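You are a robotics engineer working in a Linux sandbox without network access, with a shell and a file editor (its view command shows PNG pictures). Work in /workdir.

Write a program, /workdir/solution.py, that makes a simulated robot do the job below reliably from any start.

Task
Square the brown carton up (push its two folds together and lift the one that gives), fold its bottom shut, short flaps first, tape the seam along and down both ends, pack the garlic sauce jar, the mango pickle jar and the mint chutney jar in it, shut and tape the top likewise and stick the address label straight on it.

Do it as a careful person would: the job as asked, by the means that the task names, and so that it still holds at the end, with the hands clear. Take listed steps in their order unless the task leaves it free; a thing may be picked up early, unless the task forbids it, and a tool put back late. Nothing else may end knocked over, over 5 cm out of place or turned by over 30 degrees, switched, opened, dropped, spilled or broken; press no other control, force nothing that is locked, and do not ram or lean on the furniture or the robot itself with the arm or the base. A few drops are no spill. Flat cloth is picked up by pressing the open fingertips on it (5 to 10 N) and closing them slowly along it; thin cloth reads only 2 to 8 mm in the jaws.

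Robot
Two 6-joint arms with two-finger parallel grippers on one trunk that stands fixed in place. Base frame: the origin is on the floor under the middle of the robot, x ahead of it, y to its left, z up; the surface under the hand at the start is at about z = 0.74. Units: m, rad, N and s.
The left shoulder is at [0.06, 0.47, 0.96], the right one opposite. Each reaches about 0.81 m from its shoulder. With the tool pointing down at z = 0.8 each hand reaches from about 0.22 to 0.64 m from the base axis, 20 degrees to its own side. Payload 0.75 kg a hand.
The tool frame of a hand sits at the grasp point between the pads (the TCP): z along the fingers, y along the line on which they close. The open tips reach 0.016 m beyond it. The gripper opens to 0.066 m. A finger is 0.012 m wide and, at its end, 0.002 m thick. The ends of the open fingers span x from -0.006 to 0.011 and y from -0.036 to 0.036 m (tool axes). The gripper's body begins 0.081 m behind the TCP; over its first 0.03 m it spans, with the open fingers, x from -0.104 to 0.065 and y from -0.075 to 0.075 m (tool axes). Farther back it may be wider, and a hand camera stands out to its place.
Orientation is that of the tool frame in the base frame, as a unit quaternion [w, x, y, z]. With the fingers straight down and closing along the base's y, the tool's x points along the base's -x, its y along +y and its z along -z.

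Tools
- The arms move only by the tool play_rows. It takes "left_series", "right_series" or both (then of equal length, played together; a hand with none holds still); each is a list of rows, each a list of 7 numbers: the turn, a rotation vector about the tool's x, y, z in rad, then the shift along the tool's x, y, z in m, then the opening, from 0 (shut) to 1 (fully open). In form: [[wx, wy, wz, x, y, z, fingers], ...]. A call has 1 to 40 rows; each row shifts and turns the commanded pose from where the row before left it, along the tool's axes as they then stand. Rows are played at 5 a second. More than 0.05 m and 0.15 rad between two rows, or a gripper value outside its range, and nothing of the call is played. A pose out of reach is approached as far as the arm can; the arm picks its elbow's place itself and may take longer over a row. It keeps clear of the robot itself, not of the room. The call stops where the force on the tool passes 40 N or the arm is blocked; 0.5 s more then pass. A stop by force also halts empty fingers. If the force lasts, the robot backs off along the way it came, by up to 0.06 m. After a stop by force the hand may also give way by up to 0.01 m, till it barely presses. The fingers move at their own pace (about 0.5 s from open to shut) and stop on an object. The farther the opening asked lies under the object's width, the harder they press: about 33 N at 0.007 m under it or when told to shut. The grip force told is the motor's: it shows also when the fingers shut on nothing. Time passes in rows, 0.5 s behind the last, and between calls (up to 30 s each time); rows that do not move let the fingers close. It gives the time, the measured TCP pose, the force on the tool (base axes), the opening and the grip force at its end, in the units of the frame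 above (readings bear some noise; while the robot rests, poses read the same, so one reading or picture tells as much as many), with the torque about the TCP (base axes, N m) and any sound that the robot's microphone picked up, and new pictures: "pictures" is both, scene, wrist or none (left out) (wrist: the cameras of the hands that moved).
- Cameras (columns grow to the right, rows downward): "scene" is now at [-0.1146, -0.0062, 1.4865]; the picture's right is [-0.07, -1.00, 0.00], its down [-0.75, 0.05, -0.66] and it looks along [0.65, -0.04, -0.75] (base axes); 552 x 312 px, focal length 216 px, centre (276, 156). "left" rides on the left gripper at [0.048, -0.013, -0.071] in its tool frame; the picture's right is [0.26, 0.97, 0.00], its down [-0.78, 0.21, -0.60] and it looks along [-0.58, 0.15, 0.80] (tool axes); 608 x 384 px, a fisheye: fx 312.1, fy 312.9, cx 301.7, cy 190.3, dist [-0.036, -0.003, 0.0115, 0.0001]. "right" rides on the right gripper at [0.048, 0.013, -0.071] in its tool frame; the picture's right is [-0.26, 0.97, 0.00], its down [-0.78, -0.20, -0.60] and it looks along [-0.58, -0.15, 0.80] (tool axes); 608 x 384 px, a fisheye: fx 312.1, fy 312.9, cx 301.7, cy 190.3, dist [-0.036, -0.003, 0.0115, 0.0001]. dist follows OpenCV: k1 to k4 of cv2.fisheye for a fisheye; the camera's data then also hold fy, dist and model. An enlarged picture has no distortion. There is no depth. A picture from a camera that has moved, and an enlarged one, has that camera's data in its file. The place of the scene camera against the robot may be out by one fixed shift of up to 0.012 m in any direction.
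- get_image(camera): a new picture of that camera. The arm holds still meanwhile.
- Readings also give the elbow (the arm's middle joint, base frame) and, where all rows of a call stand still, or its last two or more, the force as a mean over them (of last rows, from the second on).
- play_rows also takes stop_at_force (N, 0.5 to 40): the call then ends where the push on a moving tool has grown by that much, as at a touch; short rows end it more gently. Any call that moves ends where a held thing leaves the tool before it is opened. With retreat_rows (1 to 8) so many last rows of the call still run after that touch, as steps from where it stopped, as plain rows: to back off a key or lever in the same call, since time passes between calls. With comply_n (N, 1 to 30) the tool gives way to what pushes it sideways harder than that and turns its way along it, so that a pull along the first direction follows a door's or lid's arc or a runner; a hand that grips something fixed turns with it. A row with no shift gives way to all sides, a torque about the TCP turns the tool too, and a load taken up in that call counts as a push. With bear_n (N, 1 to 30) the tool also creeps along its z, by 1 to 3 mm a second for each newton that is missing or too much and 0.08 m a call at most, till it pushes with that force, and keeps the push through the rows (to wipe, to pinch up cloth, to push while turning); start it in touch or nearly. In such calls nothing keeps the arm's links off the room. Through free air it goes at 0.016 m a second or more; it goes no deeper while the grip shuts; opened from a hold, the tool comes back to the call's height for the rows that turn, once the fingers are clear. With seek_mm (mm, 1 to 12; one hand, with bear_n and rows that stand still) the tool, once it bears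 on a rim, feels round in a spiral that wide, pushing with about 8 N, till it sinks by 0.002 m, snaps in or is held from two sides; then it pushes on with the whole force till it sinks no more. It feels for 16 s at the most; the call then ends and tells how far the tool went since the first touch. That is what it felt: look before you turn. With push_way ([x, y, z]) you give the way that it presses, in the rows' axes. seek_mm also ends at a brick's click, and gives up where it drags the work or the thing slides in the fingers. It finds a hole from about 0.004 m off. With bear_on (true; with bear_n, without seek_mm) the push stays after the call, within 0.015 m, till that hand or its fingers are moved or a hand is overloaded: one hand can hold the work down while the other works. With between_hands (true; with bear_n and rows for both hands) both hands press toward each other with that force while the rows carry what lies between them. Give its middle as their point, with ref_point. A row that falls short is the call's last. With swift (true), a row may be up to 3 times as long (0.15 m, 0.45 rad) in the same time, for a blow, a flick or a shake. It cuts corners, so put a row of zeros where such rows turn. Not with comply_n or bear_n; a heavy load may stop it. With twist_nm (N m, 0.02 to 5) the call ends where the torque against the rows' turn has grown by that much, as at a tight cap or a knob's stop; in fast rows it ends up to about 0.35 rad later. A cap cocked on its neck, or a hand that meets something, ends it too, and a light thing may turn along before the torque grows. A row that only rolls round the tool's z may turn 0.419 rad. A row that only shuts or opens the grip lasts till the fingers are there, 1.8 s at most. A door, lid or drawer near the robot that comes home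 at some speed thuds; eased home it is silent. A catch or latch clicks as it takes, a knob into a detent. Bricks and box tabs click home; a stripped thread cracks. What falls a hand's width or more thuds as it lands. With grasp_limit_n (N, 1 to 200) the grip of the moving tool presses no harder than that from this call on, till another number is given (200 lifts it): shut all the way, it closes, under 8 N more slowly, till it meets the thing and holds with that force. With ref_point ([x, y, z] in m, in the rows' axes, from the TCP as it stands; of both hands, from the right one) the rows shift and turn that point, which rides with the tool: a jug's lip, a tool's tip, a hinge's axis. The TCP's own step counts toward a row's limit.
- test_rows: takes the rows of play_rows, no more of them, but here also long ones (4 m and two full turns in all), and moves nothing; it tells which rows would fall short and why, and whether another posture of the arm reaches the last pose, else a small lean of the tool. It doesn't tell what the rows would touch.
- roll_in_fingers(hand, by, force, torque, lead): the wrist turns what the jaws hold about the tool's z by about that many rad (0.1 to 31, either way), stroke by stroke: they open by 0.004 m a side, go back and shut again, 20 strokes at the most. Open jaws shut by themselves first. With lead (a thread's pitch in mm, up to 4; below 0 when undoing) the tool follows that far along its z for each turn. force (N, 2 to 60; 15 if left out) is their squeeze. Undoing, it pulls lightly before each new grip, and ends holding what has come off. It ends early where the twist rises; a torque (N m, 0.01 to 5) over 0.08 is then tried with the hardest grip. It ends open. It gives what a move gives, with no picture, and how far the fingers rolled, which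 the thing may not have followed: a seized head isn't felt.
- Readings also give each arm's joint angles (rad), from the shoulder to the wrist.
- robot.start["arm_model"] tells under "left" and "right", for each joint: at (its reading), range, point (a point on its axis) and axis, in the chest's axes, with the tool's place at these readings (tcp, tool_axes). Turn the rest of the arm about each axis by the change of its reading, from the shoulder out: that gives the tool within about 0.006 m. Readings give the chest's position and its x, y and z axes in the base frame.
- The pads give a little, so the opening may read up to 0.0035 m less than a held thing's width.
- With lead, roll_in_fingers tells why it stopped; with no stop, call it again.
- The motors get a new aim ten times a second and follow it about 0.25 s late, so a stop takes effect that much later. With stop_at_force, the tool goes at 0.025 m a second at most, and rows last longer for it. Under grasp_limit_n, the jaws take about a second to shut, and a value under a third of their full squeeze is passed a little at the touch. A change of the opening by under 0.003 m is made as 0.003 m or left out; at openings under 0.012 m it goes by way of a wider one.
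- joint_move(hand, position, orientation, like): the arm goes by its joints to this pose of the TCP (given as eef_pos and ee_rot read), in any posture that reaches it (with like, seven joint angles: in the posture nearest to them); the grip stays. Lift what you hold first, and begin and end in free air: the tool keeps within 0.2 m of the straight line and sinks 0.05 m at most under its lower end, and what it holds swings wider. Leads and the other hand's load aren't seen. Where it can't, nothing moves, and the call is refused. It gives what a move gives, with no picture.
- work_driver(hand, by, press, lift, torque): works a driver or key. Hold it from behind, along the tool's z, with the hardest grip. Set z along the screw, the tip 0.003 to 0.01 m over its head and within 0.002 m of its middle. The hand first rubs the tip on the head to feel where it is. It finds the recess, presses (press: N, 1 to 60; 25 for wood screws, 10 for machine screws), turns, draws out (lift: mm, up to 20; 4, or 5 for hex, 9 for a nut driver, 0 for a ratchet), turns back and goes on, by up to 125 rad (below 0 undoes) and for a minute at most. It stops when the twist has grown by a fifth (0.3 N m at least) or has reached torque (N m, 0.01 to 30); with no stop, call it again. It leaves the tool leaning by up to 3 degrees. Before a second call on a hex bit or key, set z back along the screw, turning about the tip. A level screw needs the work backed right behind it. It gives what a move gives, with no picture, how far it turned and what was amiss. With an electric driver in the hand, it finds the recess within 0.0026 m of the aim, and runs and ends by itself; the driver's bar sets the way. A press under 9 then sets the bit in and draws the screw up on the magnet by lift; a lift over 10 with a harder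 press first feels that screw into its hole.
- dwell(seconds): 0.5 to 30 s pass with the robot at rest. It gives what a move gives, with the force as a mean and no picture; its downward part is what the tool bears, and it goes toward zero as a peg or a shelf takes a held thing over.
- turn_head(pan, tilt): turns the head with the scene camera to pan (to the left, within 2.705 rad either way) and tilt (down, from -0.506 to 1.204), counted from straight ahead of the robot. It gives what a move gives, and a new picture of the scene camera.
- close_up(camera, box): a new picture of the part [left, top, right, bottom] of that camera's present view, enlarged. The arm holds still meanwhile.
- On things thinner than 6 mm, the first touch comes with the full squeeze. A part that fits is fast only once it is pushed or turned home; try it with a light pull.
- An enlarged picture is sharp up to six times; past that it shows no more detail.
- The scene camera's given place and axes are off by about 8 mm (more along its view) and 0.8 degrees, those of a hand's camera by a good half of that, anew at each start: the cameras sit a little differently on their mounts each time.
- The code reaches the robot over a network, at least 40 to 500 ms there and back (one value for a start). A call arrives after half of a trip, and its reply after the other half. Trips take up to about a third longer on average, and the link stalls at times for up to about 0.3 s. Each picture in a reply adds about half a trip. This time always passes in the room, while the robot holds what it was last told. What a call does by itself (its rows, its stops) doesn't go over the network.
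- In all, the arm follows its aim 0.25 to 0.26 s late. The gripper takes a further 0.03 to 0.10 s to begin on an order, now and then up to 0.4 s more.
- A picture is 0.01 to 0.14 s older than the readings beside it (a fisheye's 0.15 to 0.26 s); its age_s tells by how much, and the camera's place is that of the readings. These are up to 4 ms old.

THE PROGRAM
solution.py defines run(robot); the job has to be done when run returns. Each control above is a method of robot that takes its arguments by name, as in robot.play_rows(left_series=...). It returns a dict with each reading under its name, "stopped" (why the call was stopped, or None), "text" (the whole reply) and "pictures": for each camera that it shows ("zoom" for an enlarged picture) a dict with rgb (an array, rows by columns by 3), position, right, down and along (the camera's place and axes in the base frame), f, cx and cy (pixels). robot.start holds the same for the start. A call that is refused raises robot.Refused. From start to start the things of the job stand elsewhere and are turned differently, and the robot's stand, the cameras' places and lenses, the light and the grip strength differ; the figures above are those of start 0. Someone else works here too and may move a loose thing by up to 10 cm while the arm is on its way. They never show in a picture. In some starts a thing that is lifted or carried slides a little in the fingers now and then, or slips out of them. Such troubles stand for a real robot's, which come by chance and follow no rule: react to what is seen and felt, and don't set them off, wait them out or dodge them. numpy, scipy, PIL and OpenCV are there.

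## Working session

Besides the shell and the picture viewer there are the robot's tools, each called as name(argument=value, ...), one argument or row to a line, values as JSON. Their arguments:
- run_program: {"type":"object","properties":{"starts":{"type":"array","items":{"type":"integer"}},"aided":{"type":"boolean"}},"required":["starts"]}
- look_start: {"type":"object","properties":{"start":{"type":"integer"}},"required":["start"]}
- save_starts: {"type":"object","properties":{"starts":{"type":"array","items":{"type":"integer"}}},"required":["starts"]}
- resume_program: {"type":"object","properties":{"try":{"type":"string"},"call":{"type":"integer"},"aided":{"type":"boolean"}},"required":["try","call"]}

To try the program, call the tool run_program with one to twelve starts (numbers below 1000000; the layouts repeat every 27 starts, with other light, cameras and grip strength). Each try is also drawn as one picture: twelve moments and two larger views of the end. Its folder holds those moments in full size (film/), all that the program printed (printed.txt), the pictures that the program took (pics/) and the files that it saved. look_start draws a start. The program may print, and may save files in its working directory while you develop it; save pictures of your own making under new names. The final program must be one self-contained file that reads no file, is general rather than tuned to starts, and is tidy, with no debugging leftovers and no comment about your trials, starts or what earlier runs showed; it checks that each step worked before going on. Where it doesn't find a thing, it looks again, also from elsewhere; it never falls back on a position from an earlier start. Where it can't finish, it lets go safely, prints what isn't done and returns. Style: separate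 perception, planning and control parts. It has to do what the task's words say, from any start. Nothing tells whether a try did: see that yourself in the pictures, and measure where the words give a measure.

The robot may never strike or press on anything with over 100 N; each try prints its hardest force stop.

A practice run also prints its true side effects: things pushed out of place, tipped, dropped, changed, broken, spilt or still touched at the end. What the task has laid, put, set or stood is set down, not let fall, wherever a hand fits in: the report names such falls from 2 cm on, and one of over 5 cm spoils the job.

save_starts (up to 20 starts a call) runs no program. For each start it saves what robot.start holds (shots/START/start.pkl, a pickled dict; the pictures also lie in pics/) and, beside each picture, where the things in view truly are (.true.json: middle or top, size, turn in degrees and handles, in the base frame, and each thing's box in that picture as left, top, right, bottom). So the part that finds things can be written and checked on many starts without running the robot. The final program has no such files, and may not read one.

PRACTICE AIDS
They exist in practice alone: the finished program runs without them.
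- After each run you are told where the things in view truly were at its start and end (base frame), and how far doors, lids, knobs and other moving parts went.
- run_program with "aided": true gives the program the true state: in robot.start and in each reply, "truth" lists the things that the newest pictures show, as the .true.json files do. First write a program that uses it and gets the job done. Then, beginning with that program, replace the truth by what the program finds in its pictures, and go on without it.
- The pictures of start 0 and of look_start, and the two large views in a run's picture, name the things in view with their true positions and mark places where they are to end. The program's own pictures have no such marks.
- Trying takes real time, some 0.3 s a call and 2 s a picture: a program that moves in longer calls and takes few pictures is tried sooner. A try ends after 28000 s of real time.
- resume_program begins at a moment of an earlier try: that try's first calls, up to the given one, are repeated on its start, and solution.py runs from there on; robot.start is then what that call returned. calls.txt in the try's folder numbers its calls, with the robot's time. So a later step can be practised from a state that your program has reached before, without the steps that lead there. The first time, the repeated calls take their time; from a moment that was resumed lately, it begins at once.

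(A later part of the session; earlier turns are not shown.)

```bash
cd /workdir; cat src/e_see.py
```

```text
from d_plan import *

# ======================================================================
# Perception: pictures
# ======================================================================

# Tints: the logarithms of red over green and of green over blue, less those of the table.
GREEN_TABLE, WHITE, BROWN, ORANGE, RED = (0.0, 0.0), (0.15, -0.06), (0.34, 0.26), (0.52, 0.8), (1.14, 0.05)
LIDS = {"garlic sauce jar": (0.37, 0.96), "mango pickle jar": (1.39, 0.11), "mint chutney jar": (-0.51, 0.43)}


def camera_pose(picture):
    R = np.column_stack([picture["right"], picture["down"], picture["along"]])
    return pose(picture["position"], Rotation.from_matrix(R).as_matrix())


def log_colours(picture):
    return np.log(cv2.GaussianBlur(np.asarray(picture["rgb"], np.float32), (0, 0), 0.7) + 6)


def table_tint(pictures):
    """The table's colour for one camera: the greenest of what fills much of these pictures."""
    log = np.vstack([log_colours(picture)[::3, ::3].reshape(-1, 3) for picture in pictures])
    ratios = log[:, :2] - log[:, 1:]
    lit = ratios[(log[:, 1] > 4.2) & (ratios[:, 1] > -0.05)]
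    tint = np.median(lit[lit[:, 0] <= np.percentile(lit[:, 0], 12)], axis=0)
    return np.median(lit[np.abs(lit - tint).sum(axis=1) < 0.08], axis=0)


class View:
    """A picture, the pose of the camera that took it, and the tints in it."""

    def __init__(self, picture, T, table):
        self.rgb, self.T = np.asarray(picture["rgb"]), T
        self.f = np.array([picture["f"], picture.get("fy") or picture["f"]])
        self.centre = np.array([picture["cx"], picture["cy"]]) - 0.5
        self.dist = picture["dist"] if picture.get("model") == "fisheye" else None
        log = log_colours(picture)
        self.light = log[..., 1]
        self.tint = (log[..., :2] - log[..., 1:] - table).astype(np.float32)
        self.dark = (log.max(axis=2) < 4.0).astype(np.float32)
        self.brown = np.clip((self.tint.sum(axis=2) - 0.03) / 0.49, 0, 1)

    def like(self, tint, within):
        """1 where the picture has this tint, falling through a half at this distance from it."""
        return np.clip(1.5 - np.linalg.norm(self.tint - np.float32(tint), axis=2) / within, 0, 1)

    def red(self):
        return np.clip((self.tint[..., 0] - self.tint[..., 1] - 0.2) / 0.6, 0, 1)

    def white(self, share=0.7):
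        """1 where the picture has no colour and is as bright as the paper in it, falling through a half at this share of that."""
        plain = self.like(WHITE, 0.25)
        paper = np.percentile(self.light * (plain > 0.5), 99.5)
        return np.clip(0.5 + (np.exp(self.light - paper) - share) / (1 - share), 0, 1) * plain

    def _bend(self, t):
        k, s = self.dist, t * t
        return 1 + s * (k[0] + s * (k[1] + s * (k[2] + s * k[3])))

    def project(self, points, T=None):
        T = self.T if T is None else T
        p = (np.asarray(points, float) - T[:3, 3]) @ T[:3, :3]
        if self.dist is None:
            return self.centre + self.f * p[..., :2] / np.maximum(p[..., 2:], 1e-3)
        r = np.linalg.norm(p[..., :2], axis=-1, keepdims=True) + 1e-12
        t = np.arctan2(r, p[..., 2:])
        return self.centre + self.f * p[..., :2] * t * self._bend(np.minimum(t, 1.5)) / r

    def rays(self, pixels):
        v = (np.asarray(pixels, float) - self.centre) / self.f
        z = np.ones_like(v[..., :1])
        if self.dist is not None:
            t = d = np.linalg.norm(v, axis=-1, keepdims=True) + 1e-12
            for _ in range(6):
                t = d / self._bend(t)
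            v, z = v / d * np.sin(t), np.cos(t)
        return np.concatenate([v, z], -1) @ self.T[:3, :3].T

    def on_level(self, pixels, height):
        v = self.rays(pixels)
        return self.T[:3, 3] + v * (height - self.T[2, 3]) / np.minimum(v[..., 2:], -1e-3)

    def inside(self, pixels, margin=2):
        return ((pixels >= margin) & (pixels < np.array(self.rgb.shape[1::-1]) - 1 - margin)).all(axis=-1)

    def sample(self, image, pixels):
        grid = pixels.reshape(-1, pixels.shape[-2], 2).astype(np.float32)
        values = cv2.remap(image.astype(np.float32), grid[..., 0], grid[..., 1], cv2.INTER_LINEAR, borderMode=cv2.BORDER_CONSTANT)
        return values.reshape(pixels.shape[:-1])

    def scale(self, point):
        """Pixels to the metre at a point."""
        return self.f[0] / np.linalg.norm(point - self.T[:3, 3])


# ======================================================================
# Perception: fitting shapes to pictures
# ======================================================================

def placed(poses, owner, points):
    return np.einsum("nij,nj->ni", poses[owner, :3, :3], points) + poses[owner, :3, 3]


def first_hit(origin, rays, poses, halves):
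    """How far each ray goes till it meets a box; infinite if it meets none."""
    start = np.einsum("bji,bj->bi", poses[:, :3, :3], origin - poses[:, :3, 3])[:, None]
    way = rays @ poses[:, :3, :3] + 1e-12
    a, b = (-halves[:, None] - start) / way, (halves[:, None] - start) / way
    near, far = np.minimum(a, b).max(axis=2), np.maximum(a, b).min(axis=2)
    return np.where((near <= far) & (near > 0), near, np.inf).min(axis=0)


class Boxes:
    """A shape made of boxes, each with a pose of its own, and points along their edges."""

    def __init__(self, halves, step=0.007):
        owner, points, ways = [], [], []
        for i, half in enumerate(halves):
            for axis, s, t in itertools.product(range(3), (-1, 1), (-1, 1)):
                n = int(2 * half[axis] / step) * int(half[axis] > 0.005)
                p = np.tile(half * np.roll([0, s, t], axis), (n, 1))
                p[:, axis] = half[axis] * (2 * (np.arange(n) + 0.5) / max(n, 1) - 1)
                owner += [i] * n
                points.append(p)
                ways.append(np.tile(np.eye(3)[axis], (n, 1)))
        self.halves, self.owner, self.points, self.ways = halves, np.array(owner), np.vstack(points), np.vstack(ways)

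    def edges(self, view, poses, which=slice(None)):
        """The edge points in the room and in the picture, and the edges' normals there."""
        world = placed(poses, self.owner[which], self.points[which])
        pixels = view.project(world)
        tangent = view.project(placed(poses, self.owner[which], self.points[which] + 0.001 * self.ways[which])) - pixels
        return world, pixels, tangent[:, ::-1] * [1, -1] / (np.linalg.norm(tangent, axis=1, keepdims=True) + 1e-9)

    def outline(self, view, poses):
        """The points on the outline, by box and in its axes, and the picture's outward normals there."""
        _, pixels, normal = self.edges(view, poses)

        def solid(k, which):
            return np.isfinite(first_hit(view.T[:3, 3], view.rays(pixels[which] + k * normal[which]), poses, self.halves))

        keep = np.flatnonzero(view.inside(pixels))
        behind = solid(-0.3, keep)
        on_outline = behind != solid(0.3, keep)
        keep, behind = keep[on_outline], behind[on_outline]
        normal[keep] *= np.where(behind, 1, -1)[:, None]
        keep = keep[solid(-4, keep) & ~solid(4, keep)]
        return self.owner[keep], self.points[keep], normal[keep]


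class Hull:
    """A convex shape, given by its corners."""

    def __init__(self, corners):
        self.corners = np.asarray(corners, float)

    def outline(self, view, poses):
        eye = np.linalg.inv(poses[0]) @ view.T
        rays = self.corners - eye[:3, 3]
        rays /= np.linalg.norm(rays, axis=1, keepdims=True)
        flat = rays @ axes(rays.mean(axis=0), x=eye[:3, 0])
        a = self.corners[cv2.convexHull(np.float32(1000 * flat[:, :2] / np.maximum(flat[:, 2:], 0.02)), returnPoints=False)[:, 0]]
        ways = np.roll(a, -1, axis=0) - a
        counts = (np.linalg.norm(ways, axis=1) / 0.003).astype(int) + 1
        side = np.repeat(np.arange(len(a)), counts)
        points = a[side] + ways[side] * np.concatenate([(np.arange(n) + 0.5) / n for n in counts])[:, None]
        pixels = view.project(apply(poses[0], points))
        tangent = view.project(apply(poses[0], points + 0.01 * ways[side])) - pixels
        keep = view.inside(pixels)
        normal = tangent[:, ::-1] * [1, -1] / (np.linalg.norm(tangent, axis=1, keepdims=True) + 1e-9)
        return np.zeros(keep.sum(), int), points[keep], normal[keep]


def brick(middle, size):
    return CORNERS * np.asarray(size) / 2 + middle


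def rounded(middle, size, radius):
    ball = np.array([unit(v) for v in itertools.product((0, 0.5, 1), repeat=3) if any(v)])
    return np.vstack([middle + corner * (np.asarray(size) / 2 - radius + radius * ball) for corner in CORNERS])


def drum(middle, radius, low, high):
    t = np.linspace(0, 2 * np.pi, 32, endpoint=False)
    return np.vstack([np.column_stack([middle[0] + radius * np.cos(t), middle[1] + radius * np.sin(t), np.full(32, z)]) for z in (low, high)])


class Sight:
    """A shape in a view, the mask that shows it there, and the places where its outline has been found."""

    def __init__(self, view, shape, mask, dark_hides=True):
        self.view, self.shape, self.mask, self.dark_hides = view, shape, mask, dark_hides
        self.hidden = self.sought = 0

    def match(self, poses, reach):
        view = self.view
        owner, points, normal = self.shape.outline(view, poses)
        self.sought, self.hidden, self.found = len(owner), 0, (owner, points, normal, np.zeros(0))
        if not self.sought:
            return
        pixels, steps = view.project(placed(poses, owner, points)), np.arange(-reach - 4, reach + 5)
        line = pixels[:, None] + steps[:, None] * normal[:, None]
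        mask, seen = view.sample(self.mask, line), view.inside(line)
        fall = mask[:, 2:-6] + mask[:, 3:-5] - mask[:, 5:-3] - mask[:, 6:-2]
        good = (mask[:, :-8] > 0.7) & (mask[:, 8:] < 0.5) & seen[:, :-8] & seen[:, 8:]
        if self.dark_hides:
            light = view.sample(view.light, line)
            good &= (light[:, 8:] > light[:, :-8] - 0.6) & (light[:, 8:] > 3.9)
        score = fall * good * (1 - 0.5 * np.abs(steps[4:-4]) / reach)
        best, row = np.clip(score.argmax(axis=1), 1, 2 * reach - 1), np.arange(self.sought)
        before, peak, after = (fall[row, best + k] for k in (-1, 0, 1))
        offset = best - reach + np.clip((after - before) / (2 * np.maximum(2 * peak - before - after, 1e-3)), -1, 1)
        found = score[row, best] > 0.3
        self.found = owner[found], points[found], normal[found], ((pixels * normal).sum(axis=1) + offset)[found]

    def errors(self, poses, camera):
        owner, points, normal, goal = self.found
        return (self.view.project(placed(poses, owner, points), camera) * normal).sum(axis=1) - goal


def gauss_newton(misfit, x, rounds=3):
    """Lessen misfit(x), errors in standard deviations with outliers among them, and x itself. Also gives the normal matrix."""
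    for _ in range(rounds):
        errors = misfit(x)
        slopes = np.column_stack([(misfit(x + d) - errors) / 1e-3 for d in np.eye(len(x)) * 1e-3])
        weighted = slopes.T / (1 + (errors / 2) ** 2)
        normal = weighted @ slopes + np.eye(len(x))
        x = x - np.linalg.solve(normal, weighted @ errors + x)
    return x, normal


class Fit:
    """Finds the numbers x, each about 0 +- 1, with which build(x), the shapes' poses and the camera's, match the sights best."""

    def __init__(self, sights, build, count, reaches):
        def misfit(x, spread=1.0):
            poses, camera = build(x)
            return np.concatenate([sight.errors(poses, camera) for sight in sights]) / spread

        self.x = np.zeros(count)
        for reach in reaches:
            poses, sights[0].view.T = build(self.x)
            for sight in sights:
                sight.match(poses, int(reach))
            self.x, self.normal = gauss_newton(lambda x: misfit(x, max(reach / 4, 0.7)), self.x)
        self.poses, sights[0].view.T = build(self.x)
        self.errors = misfit(self.x)
        self.matched = int((np.abs(self.errors) < 2).sum())
        self.share = self.matched / max(sum(sight.sought for sight in sights), 1)


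def nudged(T, x):
    """A pose shifted by the first three numbers and turned about its origin by the last three."""
    return pose(T[:3, 3] + x[:3], rot_exp(x[3:6]) @ T[:3, :3])


def slid(T, x):
    """A pose shifted on its level by the first two numbers and turned about the vertical by the third."""
    return nudged(T, np.array([x[0], x[1], 0, 0, 0, x[2]]))


def narrowing(view, point, distance):
    """How far to seek an outline, in pixels and round by round, that may be this far off."""
    return np.geomspace(max(view.scale(point) * distance, 4), 3.5, 5)


def fit_on_level(sights, T, off=0.012):
    """The pose of a thing that stands or lies within this distance of the pose T, and the fit."""
    view = sights[0].view
    fit = Fit(sights, lambda x: (slid(T, x * [0.02, 0.02, 0.2])[None], view.T), 3, narrowing(view, T[:3, 3], off))
    return fit.poses[0], fit


def silhouette(view, pieces, T, shrink=1.0):
    """A mask of convex pieces, given by their corners in the frame T."""
    image = np.zeros((np.array(view.rgb.shape[:2]) / shrink).astype(int), np.uint8)
    for corners in pieces:
        pixels = (view.project(apply(T, corners)) + 0.5) / shrink - 0.5
        cv2.fillConvexPoly(image, cv2.convexHull(np.int32(np.round(np.clip(pixels, -3000, 3000) * 8))), 1, shift=3)
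    return image


def search(view, mask, pieces, T, turns, within=1.0):
    """Where on its level, within a distance of T and turned from it by one of these angles, a thing fills the mask best. Also how well."""
    shrink = max(view.scale(T[:3, 3]) / 250, 1.0)
    small = cv2.resize(mask, tuple((np.array(mask.shape[::-1]) / shrink).astype(int)), interpolation=cv2.INTER_AREA)
    origin = view.project(T[:3, 3])
    grid = (np.dstack(np.meshgrid(np.arange(small.shape[1]), np.arange(small.shape[0]))) + 0.5) * shrink - 0.5
    places = view.on_level(grid, T[2, 3])
    far = np.linalg.norm(places - T[:3, 3], axis=2) > within
    best = (-np.inf, T)
    for turn in turns:
        U = turned(T, rot(Z, turn), T[:3, 3])
        inner = silhouette(view, pieces, U, shrink)
        rim = cv2.dilate(inner, np.ones((7, 7), np.uint8)) - inner
        if not inner.any() or not rim.any():
            continue
        kernel = np.float32(inner / inner.sum() - 0.7 * rim / rim.sum())
        anchor = np.clip(np.round((origin + 0.5) / shrink - 0.5), 0, np.array(small.shape[::-1]) - 1).astype(int)
        score = np.where(far, -1, cv2.filter2D(small, -1, kernel, anchor=tuple(anchor.tolist()), borderType=cv2.BORDER_CONSTANT))
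        at = np.unravel_index(score.argmax(), score.shape)
        if score[at] > best[0]:
            best = (float(score[at]), pose(places[at], U[:3, :3]))
    return best[1], best[0]


# ======================================================================
# Perception: the things of the job
# ======================================================================

class Look:
    """How a thing looks: its convex pieces in its own frame, and the mask of a view that shows them."""

    def __init__(self, name, pieces, mask, turns=True):
        self.name, self.pieces, self.mask, self.turns = name, pieces, mask, turns
        self.size = np.abs(np.vstack(pieces)).max()

    def sights(self, view):
        mask = self.mask(view)
        return [Sight(view, Hull(corners), mask, dark_hides=False) for corners in self.pieces]

    def find(self, view, T, within, turn):
        """Its pose within this distance and this turn of T, or None."""
        turns = np.linspace(-turn, turn, 2 * (turn // 7) + 1) if self.turns else [0]
        U, score = search(view, self.mask(view), self.pieces, T, turns, within)
        if score < 0.4:
            return None
        U, fit = fit_on_level(self.sights(view), U)
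        return None if fit.share < 0.5 else U if self.turns else pose(U[:3, 3], T[:3, :3])


def closed(mask, size):
    return cv2.morphologyEx(mask, cv2.MORPH_CLOSE, np.ones((size, size), np.uint8))


JAR_LOOKS = {name: Look(name, [drum((0, 0), 0.02, 0.0525, JAR_HEIGHT)], lambda view, tint=tint: view.like(tint, 0.4), turns=False)
             for name, tint in LIDS.items()}
GUN_LOOK = Look("tape gun", [drum((0.0375, 0.0075), 0.037, 0.0228, 0.023), rounded([-0.088, -0.017, 0], (0.129, 0.0205, 0.032), 0.004)], View.red)
LABEL_LOOK = Look("address label", [brick((0, 0, 0), (*LABEL, 0.0002))], lambda view: closed(view.white(), 5))
LEAFLET_LOOK = Look("leaflet", [np.array([[x, y, z] for x, z in ((0, 0), (0.153, 0.265)) for y in (-0.21, 0.21)])],
                    lambda view: closed(view.white(0.86), int(view.f[0] * 0.065)))


def find_edge(view):
    """How far ahead the table begins."""
    xs, green = np.arange(0.15, 0.5, 0.002), view.like(GREEN_TABLE, 0.1) * (1 - view.dark)
    lines = view.sample(green, view.project(np.array([[[x, y, TABLE] for x in xs] for y in np.linspace(-0.3, 0.3, 25)])))
    return float(np.median(xs[np.cumsum(0.5 - lines, axis=1)[:, :100].argmax(axis=1)]))


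class GripGauge:
    """Tells how the gun lies in the hand, by comparing the hand camera's views with one from when that was known."""

    REACHES = (40, 25, 14, 8, 5, 4)

    def __init__(self, view, mount, grip):
        fit = Fit(GUN_LOOK.sights(view), lambda x: (np.linalg.inv(grip)[None], nudged(mount, x * np.repeat([0.004, 0.02], 3))), 6, self.REACHES)
        self.camera, self.grip = view.T if fit.matched > 40 else mount, grip

    def read(self, view):
        """The tool's pose in the gun's frame."""
        spread = [0.005, 0.001, 0.001, 0.003, 0.01, 0.04]
        fit = Fit(GUN_LOOK.sights(view), lambda x: (np.linalg.inv(nudged(self.grip, x * spread))[None], self.camera), 6, self.REACHES)
        return np.linalg.inv(fit.poses[0]) if fit.matched > 40 else self.grip


def search_carton(view, carton, within, turns):
    """Where a carton of this shape fills the brown of a view best, and how well."""
    K, score = search(view, view.like(BROWN, 0.22), carton.but(K=np.eye(4)).corners(), carton.K, turns, within)
    return carton.but(K=K), score


def fit_carton(view, carton, off=0.02):
    """The carton whose outline matches the view, from one that is this far off; also the share of the outline that is found."""
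    def state(x):
        flaps = dict(lower=carton.lower + 2 * x[4:8] * (min(carton.lower) < 45), upper=carton.upper + 4 * x[8:]) if len(x) > 4 else {}
        return carton.but(K=slid(carton.K, x[:3] * [0.02, 0.02, 0.2]), square=carton.square + 8 * x[3], **flaps).rested()

    sight = Sight(view, Boxes(carton.panels()[1]), view.brown)
    fit = Fit([sight], lambda x: (state(x).panels()[0], view.T), 12 if carton.stands() else 4, narrowing(view, carton.middle(), off))
    return state(fit.x).but(lower=carton.lower), fit.share


def find_flaps(view, carton):
    """The carton with its upper flaps where the corrugation shows on their ends. Where none shows, an end is turned away or hidden."""
    grain = np.sqrt(np.maximum(cv2.cornerMinEigenVal(np.log(np.exp(view.light) + 12), 5), 0))
    ridges = np.tanh(cv2.morphologyEx(grain, cv2.MORPH_TOPHAT, np.ones((13, 13), np.uint8)) / 0.12)
    end = np.linspace([-0.9, 0, 1], [0.9, 0, 1], 30)

    def support(side, angle):
        poses, halves = carton.folded(side, angle).panels()
        points = apply(poses[8 + side], end * halves[8 + side])
        rays, others = points - view.T[:3, 3], np.arange(12) != 8 + side
        lengths, pixels = np.linalg.norm(rays, axis=1), view.project(points)
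        rays /= lengths[:, None]
        seen = view.inside(pixels) & (first_hit(view.T[:3, 3], rays, poses[others], halves[others]) > lengths)
        facing = -rays @ poses[8 + side, :3, 2]
        score = (view.sample(ridges, pixels) * (facing > 0.05) - 0.35 * np.clip(facing / 0.3, 0.4 * (facing > 0.05), 1)) * seen
        return score.mean() - 0.002 * abs(angle - expected[side])

    expected = carton.upper
    for side in (NEAR, FAR, LEFT, RIGHT) * 2:
        carton = carton.folded(side, max(np.arange(-8, 91, 2.0), key=lambda angle: support(side, angle)))
    return carton


def match_carton(view, carton):
    """The carton that matches a view, with its upper flaps if it stands, and the share of its outline that is found."""
    carton, share = fit_carton(view, carton)
    return fit_carton(view, find_flaps(view, carton), 0.008) if carton.stands() else (carton, share)


# ======================================================================
# Perception: calibration
# ======================================================================

POSE_SPREAD = np.array([0.02, 0.02, 0.02, 0.05, 0.05, 0.05])
ARM_SPREAD = np.array([0.017, 0.017, 0.017, 0.05, 0.05, 0.05, 0.004, 0.004, 0.004, 0.006, 0.006, 0.006])
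SCENE_SPREAD = np.array([0.009, 0.009, 0.009, 0.011, 0.011, 0.011])


def locate_camera(view, carton, off):
    """The camera's pose from the carton's outline, and the matrix that weighs errors in it; None if the outline is not found."""
    (poses, halves), T = carton.panels(), view.T
    fit = Fit([Sight(view, Boxes(halves), view.brown)], lambda x: (poses, nudged(T, x * POSE_SPREAD)), 6, np.geomspace(off, 3.5, 7))
    if fit.share < 0.4 or fit.matched < 40:
        return None
    doubt = np.linalg.inv(fit.normal) * np.outer(POSE_SPREAD, POSE_SPREAD) + np.diag([2e-4] * 3 + [5e-4] * 3) ** 2
    return view.T, np.linalg.cholesky(np.linalg.inv(doubt)).T


class Calibration:
    """The joints' zero errors, the cameras' true places and the flat carton's, from views of that carton."""

    def __init__(self, mounts, scene, carton=None):
        self.given_mounts, self.given_scene, self.seen_carton = mounts, scene, carton
        self.looks, self.x = [], np.zeros(33)

    def zero(self, hand, x=None):
        return self._arm(hand, self.x if x is None else x)[:6]

    def mount(self, hand, x=None):
        errors = self._arm(hand, self.x if x is None else x)
        return self.given_mounts[hand] @ pose(errors[6:9], rot_exp(errors[9:]))

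    @staticmethod
    def _arm(hand, x):
        return x[9:].reshape(2, 12)[HANDS.index(hand)] * ARM_SPREAD

    def camera(self, name, joints=None, x=None):
        x = self.x if x is None else x
        if name == "scene":
            return nudged(self.given_scene, x[3:9] * SCENE_SPREAD)
        return forward(name, joints + self.zero(name, x)) @ self.mount(name, x)

    def carton(self, x=None):
        return self.seen_carton.but(K=slid(self.seen_carton.K, (self.x if x is None else x)[:3] * 0.03))

    def add(self, name, joints, view):
        """Learn from one more view. False if the carton is not found in it."""
        known = sum(look[0] == name for look in self.looks) >= 3
        carton, back = self.carton(), np.linalg.inv(view.T) @ self.camera(name, joints)
        found = locate_camera(view, carton, 25 if known or name == "scene" else 50)
        if found:
            self.looks.append((name, joints, carton.K, found[0] @ back, found[1]))
            self.x = least_squares(self.misfit, self.x, method="lm").x
        return bool(found)

    def misses(self, x):
        back = np.linalg.inv(self.carton(x).K)
        for name, joints, K, T, weight in self.looks:
            U = K @ back @ self.camera(name, joints, x)
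            yield weight @ np.r_[U[:3, 3] - T[:3, 3], rot_log(U[:3, :3] @ T[:3, :3].T)]

    def misfit(self, x):
        return np.concatenate([e / (1 + e @ e / 400) ** 0.25 for e in self.misses(x)] + [x])

    def drop_strays(self):
        """Forget the views that do not agree with the rest."""
        misses = [np.linalg.norm(e) for e in self.misses(self.x)]
        self.looks = [look for look, miss in zip(self.looks, misses) if miss < max(12, 4 * np.median(misses))]
        self.x = least_squares(self.misfit, self.x, method="lm").x
```

```bash
cd /workdir; cat fake.py | head -80; echo ------; cat dev.py; echo -----; cat last.sh film.sh mont.py; cat tmp/ed.py; cat tmp/ds.py
```

```text
"""Kinematic dry run of solution.py: python3 fake.py START [state.pkl]"""
import sys,pickle,json,runpy,os
sys.path.insert(0,'/workdir')
from dev import *
class Fake:
    class Refused(Exception):pass
    def __init__(s,n,state=None):
        s.start=pickle.load(open(f'/workdir/shots/{n}/start.pkl','rb'));s.pics=s.start['pictures'];s.t=0;s.calls=0
        th={}
        for c in('left','right','scene'):
            for t in json.load(open(f'/workdir/shots/{n}/pics/000_{c}.true.json'))['things']:th[t['name']]=t
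        s.truth=list(th.values());s.start['truth']=s.truth
        s.q={h:np.array(s.start[h+'_joint angles'])[[0,1,3,4,5,6]] for h in HANDS};s.g={h:1 for h in HANDS}
        s.T={h:forward(h,s.q[h]) for h in HANDS};s.way={h:np.zeros(6) for h in HANDS};s.m=dict(s.q)
        if state:
            d=pickle.load(open(state,'rb'));s.truth=list(d['truth'].values());s.start['truth']=s.truth
            for h in HANDS:
                a=d['arm'][h];s.T[h]=a.command;s.q[h]=inverse(h,a.command,a.aim);s.g[h]=a.opening;s.m[h]=a.aim-getattr(a,'zero',0)
            s.start={**s.start,**s.reply()}
    def reply(s,**k):
        r=dict(time_s=round(s.t,1),stopped=None,text='',pictures={},truth=s.truth);s.calls+=1
        for h in HANDS:
            T=forward(h,s.m[h]);x,y,z,w=Rotation.from_matrix(T[:3,:3]).as_quat()
            r.update({h+'_eef_pos':list(T[:3,3]),h+'_ee_rot':[w,x,y,z],h+'_wrist_force':[0,0,0],h+'_torque':[0,0,0],h+'_finger_gap':s.g[h]*JAW,h+'_grasp_force':0,h+'_joint angles':list(np.insert(s.m[h],2,0))})
        r.update(k);return r
    def play_rows(s,left_series=None,right_series=None,**k):
        for h,rows in zip(HANDS,(left_series,right_series)):
            for r in rows or []:
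                assert len(rows)<=40 and np.linalg.norm(r[:3])<=0.15 and np.linalg.norm(r[3:6])<=0.05 and 0<=r[6]<=1,r
                s.T[h]=s.T[h]@pose(r[3:6],rot_exp(r[:3]));q=inverse(h,s.T[h],s.q[h])
                assert within_limits(q,0),(h,q)
                if np.abs(q-s.q[h]).max()>0.6:print('JUMP',h,s.q[h],q)
                s.q[h]=q;s.g[h]=r[6];sag,band=joint_lag(h,q);s.m[h]=np.clip(s.m[h],q+sag-band,q+sag+band)
        s.t+=0.2*len(left_series or right_series)+0.7
        return s.reply()
    def joint_move(s,hand,position,orientation,like=None):
        w,x,y,z=orientation;s.T[hand]=pose(position,Rotation.from_quat([x,y,z,w]).as_matrix());s.q[hand]=inverse(hand,s.T[hand],np.array(like)[[0,1,3,4,5,6]]);s.t+=0.9;return s.reply()
    def dwell(s,seconds):s.t+=seconds;return s.reply()
    def get_image(s,camera):
        c=dict(s.pics[camera])
        if camera!='scene':
            T0=forward(camera,np.array(pickle.load(open('/workdir/shots/0/start.pkl','rb'))[camera+'_joint angles'])[[0,1,3,4,5,6]]);c=dict(pickle.load(open('/workdir/shots/0/start.pkl','rb'))['pictures'][camera]);D=forward(camera,s.m[camera])@np.linalg.inv(T0)
            c['position']=apply(D,c['position'])
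            for k in('right','down','along'):c[k]=D[:3,:3]@c[k]
        return dict(pictures={camera:c},text='')
    def close_up(s,camera,box):
        assert box[0]<box[2] and box[1]<box[3],box
        return dict(pictures={'zoom':s.get_image(camera)['pictures'][camera]},text='')
    def turn_head(s,pan,tilt):return s.reply(pictures={'scene':s.pics['scene']})
if __name__=='__main__':
    f=Fake(int(sys.argv[1]),sys.argv[2] if len(sys.argv)>2 else None);os.chdir('/workdir/tmp')
    runpy.run_path('/workdir/solution.py')['run'](f);print('dry run ok: t=%.0f calls=%d'%(f.t,f.calls))
------
import sys,time,pickle
sys.path.insert(0,'/workdir/src')
from b_control import *
from lib import project,ray,hit
np.set_printoptions(precision=4,suppress=True,linewidth=170)
class Dev(Arms):
    def __init__(s,robot,state=None):
        s.heard=[];s.truth={};s.scene=robot.start.get('pictures',{}).get('scene');s.take(robot.start);s.ncall=0
        if state is None: Arms.__init__(s,robot)
        else:
            s.robot=robot;s.halted=None;d=pickle.load(open(state,'rb'));s.arm=d['arm'];s.scene=d['scene'];s.truth={**d['truth'],**s.truth};s.mem=d.get('mem')
            for h in HANDS:s.arm[h].__dict__={**Arm(h).__dict__,**s.arm[h].__dict__}
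    def take(s,r):
        for t in r.get('truth') or []: s.truth[t['name']]=t
        Arms.take(s,{'text':'',**r})
        ex=[l for l in r.get('text','').split('\n') if l and not l.startswith(('time_s','left_','right_','chest','head pan','stops so far','left joints','right joints','stopped','truth','picture','Picture'))]
        ex=[e for e in ex if not e.startswith('heard')]
        if ex and getattr(s,'verbose',True) and 'left_eef_pos' in r and r is not getattr(getattr(s,'robot',None),'start',r):print('NOTE',[e[:160] for e in ex][:3])
        return r
    def save(s,name,/,**mem):
        pickle.dump(dict(arm=s.arm,scene={k:v for k,v in s.scene.items() if k!='rgb'},truth=s.truth,mem=mem),open(name+'.pkl','wb'));print('saved',name,'t',s.reading['time_s'])
    def play(s,paths,**kw):
        ok=Arms.play(s,paths,**kw)
        if not ok:print('HALTED',s.halted[:150])
        return ok
    def zoom(s,P,half=0.25):
        c=s.scene;u,v=project(c,P);w=half*c['f']/np.linalg.norm(np.asarray(P)-c['position']);h=w*312/552
        return s.take(s.robot.close_up(camera='scene',box=[float(max(0,u-w)),float(max(0,v-h)),float(min(552,u+w)),float(min(312,v+h))]))
    def pic(s,cam): return s.take(s.robot.get_image(camera=cam))['pictures'][cam]
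    def sq(s):
        for t in s.reading.get('truth') or []:
            if t['name'] in('brown carton left wall','brown carton right wall'):return t['now']
            if t['name']=='brown carton back wall':return 180-t['now']
        return -1
    def st(s,tag='',hands=HANDS):
        T=s.reading.get('truth') or []
        D={''.join(w[0] for w in t['name'].split()[2:4]):t['now'] for t in T if 'now' in t and 'flap' in t['name']}
        c=[t for t in T if t['name']=='brown carton']
        print(tag,'sq=%g'%s.sq(),' '.join('%s=%g'%(k,v) for k,v in sorted(D.items()) if abs(v)>1),*['C%s y%g t%g'%(t['centre'],t['yaw'],t['tilt']) for t in c],*['%s e%s F%s'%(h[0],np.round(s.miss(h)*1e3).astype(int),np.round(s.reading[h+'_wrist_force']).astype(int)) for h in hands])
    def cframe(s):
        c=s.truth['brown carton'];C=np.array(c['centre']);C[2]=0.74;u=heading(c['yaw']);return C,u,np.cross(Z,u)
    def goto(s,left=None,right=None,grips=None):
        return s.swing(**{h:[postures(h,T)[0]] for h,T in zip(HANDS,(left,right)) if T is not None},grips=grips)
def campose(h,pos,tgt,near=None):
    m=1 if h=='right' else -1
    Rt=np.column_stack([unit([-0.26*m,0.97,0]),unit([-0.78,-0.2*m,-0.6]),unit([-0.58,-0.15*m,0.8])])
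    al=unit(np.asarray(tgt)-pos);best=None
    for k in range(0,360,10):
        dn=rot(al,k)@unit(np.cross(al,[0.3,0.9,0.1]));Rw=np.column_stack([np.cross(dn,al),dn,al])
        U,_,V=np.linalg.svd(Rw@Rt.T);T=put([0.048,0.013*m,-0.071],pos,U@V)
        for q in postures(h,T)[:1]:
            if within_limits(q,0.1):
                c=T[2,2]+0.1*abs(q[5])+0.1*abs(q[3])
                if best is None or c<best[0]:best=(c,T)
def best_posture(h,poses):
    best=None
    for q0 in postures(h,poses[0]):
        q=q0;m=9
        for T in poses:
            q=inverse(h,T,q)
            if q is None:m=-9;break
            m=min(m,(q-JOINT_LOW).min(),(JOINT_HIGH-q).min(),abs(q[4])-0.1)
        if best is None or m>best[0]:best=(m,q0)
    return best
def gunpose(p,s,psi):
    t=np.radians(psi);gg=-(np.cos(t)*s+np.sin(t)*Z);ll=-np.sin(t)*s+np.cos(t)*Z
    return put(ROLLER,p,np.column_stack([gg,ll,np.cross(gg,ll)]))

def wzoom(b,h,P,half):
    c=b.pic(h);u,v=project(c,P);w=max(40,half*c['f']/np.linalg.norm(np.asarray(P)-c['position']));hh=w*0.7
    return b.robot.close_up(camera=h,box=[float(max(0,u-w)),float(max(0,v-hh)),float(min(608,u+w)),float(min(384,v+hh))])
def gunfit(t,guess):
    c=np.array(t['centre']);h=np.array(t['handles'][0])-c
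    def f(v):
        R=rot_exp(v)@guess[:3,:3]
        return np.r_[(R@[-0.094,-0.017,0]-h)*1e3,np.degrees(np.arccos(R[2,2]))-t['tilt'],((yaw_of(R[:,0])-t['yaw']+180)%360-180)*np.hypot(*R[:2,0])]
    r=least_squares(f,np.zeros(3)+1e-3);return pose(c,rot_exp(r.x)@guess[:3,:3])
from f_job import *
class TrueTable:
    def __init__(s,b,carton=None):s.b=b;s.carton=carton;s.gun_lifted=False;s.gun=pose([0.477,-0.486,0.767],rot(Z,16));s.fake=type(b.robot).__name__=='Fake';s.skip=('folded white t-shirt', 'folded orange t-shirt');s.edge=0.26;s.jars={k:np.array(t['centre'])-0.033*Z for k,t in b.truth.items() if k.endswith(' jar')}
    def named(s,but=None):
        return {k:Block(pose(t['centre'],rot(Z,t['yaw'])),t['size']) for k,t in s.b.truth.items() if 'size' in t and 'centre' in t and 'brown' not in k and not k.endswith(' jar') and 'address' not in k and 'towel' not in k and k not in s.skip and not(but and but in k) and not('gun' in k and s.gun_lifted)}
    def blocks(s,but=None):return list(s.named(but).values())+([] if but=='jar' else s.jar_posts())
    def jar_posts(s,but=None):return [jar_post(p) for n,p in s.jars.items() if n!=but]
    def find_jar(s,name):
        s.b.zoom(s.jars[name],0.15)
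        if not s.fake:p=np.array(s.b.truth[name]['centre'])-0.033*Z;print('jar off by',((p-s.jars[name])*1e3).round());s.jars[name]=p
    def check_packed(s,name,p):
        s.b.zoom(s.carton.K[:3,3],0.2);t=s.b.truth[name];print('packed',name,'off',((np.array(t['centre'])-0.033*Z-p)@s.carton.K[:3,:3]*1e3).round(),'tilt',t['tilt'],any(x['name']==name for x in s.b.reading['truth']))
    def find_carton(s):
        s.b.zoom(s.carton.K[:3,3],0.22)
        if not s.fake:
            K=carton_pose(s.b,True);K=min([K@pose([0,0,0],R) for R in(np.eye(3),rot(X,180),rot(Y,180),rot(Z,180))],key=lambda T:apart(T,s.carton.K)[1])
            print('carton moved by',((K[:3,3]-s.carton.K[:3,3])*1e3).round(),'yaw %.1f turn %.1f'%(yaw_of(K[:3,0])-s.carton.yaw(),np.degrees(apart(K,s.carton.K)[1])));s.carton=s.carton.but(K=K);s.b.st('   ',[])
    def find_gun_grip(s,H):
        b=s.b;b.zoom(b.pose('right')[:3,3],0.25)
        if s.fake:return H
        G=gunfit(b.truth['red tape gun'],b.pose('right')@np.linalg.inv(H));H=np.linalg.inv(G)@b.pose('right')
        print('H',H[:3,3],H[:3,2],H[:3,1],'beta %.1f'%np.degrees(np.arctan2(H[0,2],-H[2,2])));return H
def _note(s,tag,*ways):print(tag,[(w.note,round(float(w.merit),2)) for w in ways])
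def _roll(b,lid,H,poses,i0,i1):
    for i in list(range(len(poses)))[i0:i1]:
        b.heard=[];b.verbose=False;b.trace(right=[poses[i]],speed=0.04);G=np.linalg.inv(lid.T)@b.pose('right')@np.linalg.inv(H);line='%d read %s'%(i,(apply(G,ROLLER)*1e3).round())
        if i in getattr(b,'shots',()):b.zoom(lid.T[:3,3],0.22)
        else:b.take(b.robot.get_image(camera='scene')) if getattr(b,'every',0) else 0
        if any(t['name']=='red tape gun' for t in b.reading['truth']) and type(b.robot).__name__!='Fake':
            G=gunfit(b.truth['red tape gun'],b.pose('right')@np.linalg.inv(H));Hn=np.linalg.inv(G)@b.pose('right');line+=' true %s beta %.1f'%((apply(np.linalg.inv(lid.T)@G,ROLLER)*1e3).round(),np.degrees(np.arctan2(Hn[0,2],-Hn[2,2])))
        c=b.truth['brown carton'];print(line,'t6 %.2f'%(b.reading['right_torque']@b.pose('right')[:3,2]),b.gap('right'),b.heard,c['centre'][:2],c['yaw']);b.verbose=True
Dev.note=_note;Dev.roll=_roll
def carton_pose(b,quiet=False):
    """Fit the tube's pose to whatever parts the newest truth lists."""
    L={t['name'][13:]:t for t in b.reading['truth'] if t['name'].startswith('brown carton') and 'inside' not in t['name']}
    th=np.radians(b.sq());e=np.array([np.cos(th),-np.sin(th),0])*0.07
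    mid={'':np.array([0,0.0018,0])-e,'front':np.array([0,0.0018,0])-e,'back':e-[0,0.0018,0],'left':np.array([-0.1068,0,0]),'right':np.array([0.1068,0,0])}
    M=[];P=[]
    for n,t in L.items():
        w=n.split()
        if not w or w[1]=='wall':M.append(mid[w[0] if w else '']);P.append(t['centre'])
        else:M.append(mid[w[0]]+Z*0.0505*(1 if w[1]=='top' else -1));P.append(t['pivot'])
    M=np.array(M);P=np.array(P);U,S,V=np.linalg.svd((P-P.mean(0)).T@(M-M.mean(0)));R=U@np.diag([1,1,np.linalg.det(U@V)])@V
    K=pose(P.mean(0)-R@M.mean(0),R)
    if not quiet:print('K',K[:3,3],'yaw %.1f'%yaw_of(K[:3,0]),'z',K[:3,2],'n',len(M),'res %.4f'%np.abs(apply(K,M)-P).max())
    return K
def explain(way,tab):
    names=list(tab.named())
    print(way.hand,way.note,'merit %.2f'%way.merit)
    for q,balls in zip(way.path,way.balls):
        g={n.split()[-2][:5]:room_gap(balls,[bl]) for n,bl in zip(names,tab.blocks())};g['own']=own_gap(way.hand,balls);g['table']=room_gap(balls[FINGERS:],[TABLE_TOP])
        print('   ',q.round(2),'ease %.2f'%ease(way.hand,q),{k:round(float(v),3) for k,v in g.items() if v<0.04})
from e_see import *
def draw(v,poses,halves,scale=1,col=(0,0,255)):
    im=cv2.resize(v.rgb,None,fx=scale,fy=scale,interpolation=cv2.INTER_CUBIC).copy();o,p,w=edge_samples(halves,0.004);W=placed(poses,o,p);d=W-v.T[:3,3];n=np.linalg.norm(d,axis=1)
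    vis=first_hits(v.T[:3,3],d/n[:,None],poses,halves)[0]>n-0.001
    for x,y in ((v.project(W[vis])+0.5)*scale-0.5).round().astype(int):
        if 0<=x<im.shape[1] and 0<=y<im.shape[0]:im[y,x]=col
    return im
def show(ims,cols,name='/workdir/tmp/m.png'):
    H=max(i.shape[0] for i in ims);W=max(i.shape[1] for i in ims);ims=[np.pad(i,((0,H-i.shape[0]),(0,W-i.shape[1]),(0,0))) for i in ims];ims+=[ims[0]*0]*(-len(ims)%cols)
    cv2.imwrite(name,np.vstack([np.hstack(ims[i:i+cols]) for i in range(0,len(ims),cols)])[...,::-1])
def truth_of(n):
    import json
    th={}
    for c in('left','right','scene'):
        for t in json.load(open(f'/workdir/shots/{n}/pics/000_{c}.true.json'))['things']:th[t['name']]=t
    return th

ZERO0={'left':np.radians([-0.1,-0.3,0.3,-0.4,0.1,-2.0]),'right':np.radians([-1.7,-0.6,0.5,4.6,-0.2,-1.8])}
def cal0(b):
    for h in HANDS:b.set_zero(h,ZERO0[h])
def flap_tip(K,end,i,alpha,r,tilt,ysign=1,off=0.0):
    """open fingertips on the outer face of a flap folded by alpha"""
    out=K[:3,:3]@[Y,X,-Y,-X][i];up=end*K[:3,2];t=np.radians(alpha)
    hinge=K[:3,3]+up*(HALF[2]-CARD*(i%2))+out*(HALF[1-i%2]-CARD/2)
    d=up*np.cos(t)-out*np.sin(t);n=out*np.cos(t)+up*np.sin(t)
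    R=axes(lean(-out,tilt),x=ysign*out)
    return put([0,0,TIP],hinge+d*r+n*(CARD/2+0.006*abs(R[:,0]@n)+off),R)

def upright(b,quiet=False):
    K=carton_pose(b,quiet);y=yaw_of(K[:3,0]);return pose(K[:3,3],rot(Z,y))
def best(ways,what=''):
    print(what,[(x.note,round(float(x.merit),2)) for x in ways[:4]]);return ways[0]
class Taper:
    def __init__(s,b,K,H,top=0.913):
        s.b=b;s.K=K;s.H=H;s.s=-K[:3,0];s.c=np.r_[K[:2,3],top];s.seen=set(b.truth);s.fake=type(b.robot).__name__=='Fake'
    def __call__(s,a,up,psi,side=0):return gunpose(s.c+a*s.s+up*Z+side*np.cross(Z,s.s),s.s,psi)@s.H
    def rep(s,t,z=True,at=0.0,half=0.2):
        b=s.b
        if z:b.zoom(s.c+at*s.s,half)
        b.st(t)
        for k,v in b.truth.items():
            if k not in s.seen:print('NEW',v);s.seen.add(k)
        G=b.pose('right')@np.linalg.inv(s.H);p=apply(G,ROLLER)-s.c
        print('     read roller s %.4f r %.4f up %.4f psi %.1f'%(p@s.s,p@np.cross(Z,s.s),p[2],np.degrees(np.arctan2(-G[2,0],-G[:3,0]@s.s))),end=' ')
        if z and not s.fake and any(t['name']=='red tape gun' for t in b.reading['truth']):
            G=gunfit(b.truth['red tape gun'],G);p=apply(G,ROLLER)-s.c;Hn=np.linalg.inv(G)@b.pose('right')
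            print('true s %.4f r %.4f up %.4f'%(p@s.s,p@np.cross(Z,s.s),p[2]),'beta %.1f'%np.degrees(np.arctan2(Hn[0,2],-Hn[2,2])),end='')
        print()
def _watch(b,left,right,speed):
    n=getattr(b,'chunk',99)
    for i in range(0,len(left),n):
        b.trace(left[i:i+n],right[i:i+n],speed=speed)
        if n<99:b.st(i)
Dev.watch=_watch

def _gun_note(b,i,lid,H):
    G=np.linalg.inv(lid.T)@b.pose('right')@np.linalg.inv(H);line='%s read %s'%(i,(apply(G,ROLLER)*1e3).round())
    if any(t['name']=='red tape gun' for t in b.reading['truth']) and type(b.robot).__name__!='Fake':
        G=gunfit(b.truth['red tape gun'],b.pose('right')@np.linalg.inv(H));Hn=np.linalg.inv(G)@b.pose('right');line+=' true %s'%((apply(np.linalg.inv(lid.T)@G,ROLLER)*1e3).round())
    print(line,'t6 %.2f'%(b.reading['right_torque']@b.pose('right')[:3,2]),b.gap('right'),*b.heard)
Dev.gun_note=_gun_note
def tails(b,j,tab):
    K=tab.carton.K
    for h,s in(('left',-1),('right',1)):
        P=apply(K,[s*0.109,0,0.02]);T=campose(h,P+K[:3,:3]@[s*0.15,0.1*(s<0)-0.06*(s>0),0.16],P)
        j.go(**{h:postures(h,T)[0]});wzoom(b,h,P,0.1)
    j.home()
-----
#!/bin/bash
# last.sh cols scale [pattern] : montage of the newest run's pictures
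d=$(ls -d /workdir/runs/* | sort | tail -1)
rm -f /workdir/tmp/m.png; python3 /workdir/mont.py $1 $2 $(ls $d/pics/*.png | grep -v /000_ | grep -E "${3:-.}")
#!/bin/bash
# film.sh [x0 y0 x1 y1 fractions] : crop of the twelve moments of the newest run
d=${D:-$(ls -d /workdir/runs/* | sort | tail -1)}
python3 - "$d" "$@" <<'P'
import sys,glob
from PIL import Image,ImageDraw
d=sys.argv[1];f=[float(v) for v in sys.argv[2:]] or [0.27,0.15,0.77,0.72]
fs=sorted(glob.glob(d+'/film/*.png'));ims=[Image.open(x).convert('RGB') for x in fs];W,H=ims[0].size
ims=[i.crop((int(f[0]*W),int(f[1]*H),int(f[2]*W),int(f[3]*H))) for i in ims];w=330;h=int(ims[0].height*w/ims[0].width)
M=Image.new('RGB',(w*4,h*3))
for k,i in enumerate(ims):
    i=i.resize((w,h),Image.LANCZOS);ImageDraw.Draw(i).text((3,3),fs[k].split('/')[-1][:-4],fill=(255,255,0));M.paste(i,(k%4*w,k//4*h))
M.save('/workdir/tmp/m.png');print(W,H)
P
tail -1 $d/calls.txt
import sys,glob
from PIL import Image,ImageDraw
# usage: mont.py cols scale files...
cols=int(sys.argv[1]);sc=float(sys.argv[2]);fs=sys.argv[3:]
ims=[Image.open(f).convert('RGB') for f in fs]
w=int(max(i.width for i in ims)*sc);h=int(max(i.height for i in ims)*sc)
W=Image.new('RGB',(w*cols,h*((len(ims)+cols-1)//cols)))
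for k,(f,i) in enumerate(zip(fs,ims)):
    i=i.resize((int(i.width*sc),int(i.height*sc)),Image.LANCZOS)
    ImageDraw.Draw(i).text((3,3),f.split('/')[-1][:-4],fill=(255,255,0))
    W.paste(i,((k%cols)*w,(k//cols)*h))
W.save('/workdir/tmp/m.png')
def sub(f,a,b):
    f='/workdir/src/'+f;s=open(f).read();assert s.count(a)==1,(f,a,s.count(a));open(f,'w').write(s.replace(a,b))
def cut(f,a,b,new):
    f='/workdir/src/'+f;s=open(f).read();assert s.count(a)==1,(f,a,s.count(a));i=s.index(a);j=s.index(b,i) if b else len(s);open(f,'w').write(s[:i]+new+s[j:])
import sys;sys.path.insert(0,'/workdir/src')
from e_see import *
import pickle,copy,glob,json
np.set_printoptions(precision=4,suppress=True,linewidth=190)
NS=(102,103,104,105,106,107,108,109,111,112)
def load(n):
    """dataset, view maker, gauge (truth -> calibrated frame)"""
    d=pickle.load(open(f'/workdir/runs/081_start{n}/cal.pkl','rb'));t=d['truth'];cal=pickle.load(open(f'/workdir/tmp/cal{n}.pkl','rb'))
    tc=t['brown carton'];TK=lying_flat(np.array(tc['centre'])+0.07*heading(tc['yaw']),tc['yaw'])
    D=cal.camera('scene')@np.linalg.inv(cal.given_scene);tint=table_tint([d['over']])
    return d,lambda k:View(d[k],D@camera_pose(d[k]),tint),cal.carton().K@np.linalg.inv(TK.K),cal
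def overlay(v,sights,poses,scale=1):
    im=cv2.resize(v.rgb,None,fx=scale,fy=scale,interpolation=cv2.INTER_CUBIC).copy()
    for s in sights:
        o,p,_=s.shape.outline(v,poses)
        for x,y in ((v.project(placed(poses,o,p))+0.5)*scale-0.5).round().astype(int):
            if 0<=x<im.shape[1] and 0<=y<im.shape[0]:im[y,x]=(0,255,255)
    return im
def show(ims,cols,name='/workdir/tmp/m.png'):
    H=max(i.shape[0] for i in ims);W=max(i.shape[1] for i in ims);ims=[np.pad(i,((0,H-i.shape[0]),(0,W-i.shape[1]),(0,0))) for i in ims];ims+=[ims[0]*0]*(-len(ims)%cols)
    cv2.imwrite(name,np.vstack([np.hstack(ims[i:i+cols]) for i in range(0,len(ims),cols)])[...,::-1])
def picture(path):
    j=json.load(open(path[:-4]+'.json'));j['rgb']=cv2.imread(path)[...,::-1].copy();return j
def draw(v,c,scale=1,col=(0,255,255)):
    poses,halves=c.panels();B=Boxes(halves,0.004);W,px,_=B.edges(v,poses);d=W-v.T[:3,3];n=np.linalg.norm(d,axis=1)
    im=cv2.resize(v.rgb,None,fx=scale,fy=scale,interpolation=cv2.INTER_AREA).copy()
    for x,y in ((px[first_hit(v.T[:3,3],d/n[:,None],poses,halves)>n-0.001]+0.5)*scale-0.5).round().astype(int):
        if 0<=x<im.shape[1] and 0<=y<im.shape[0]:im[y,x]=col
    return im
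```

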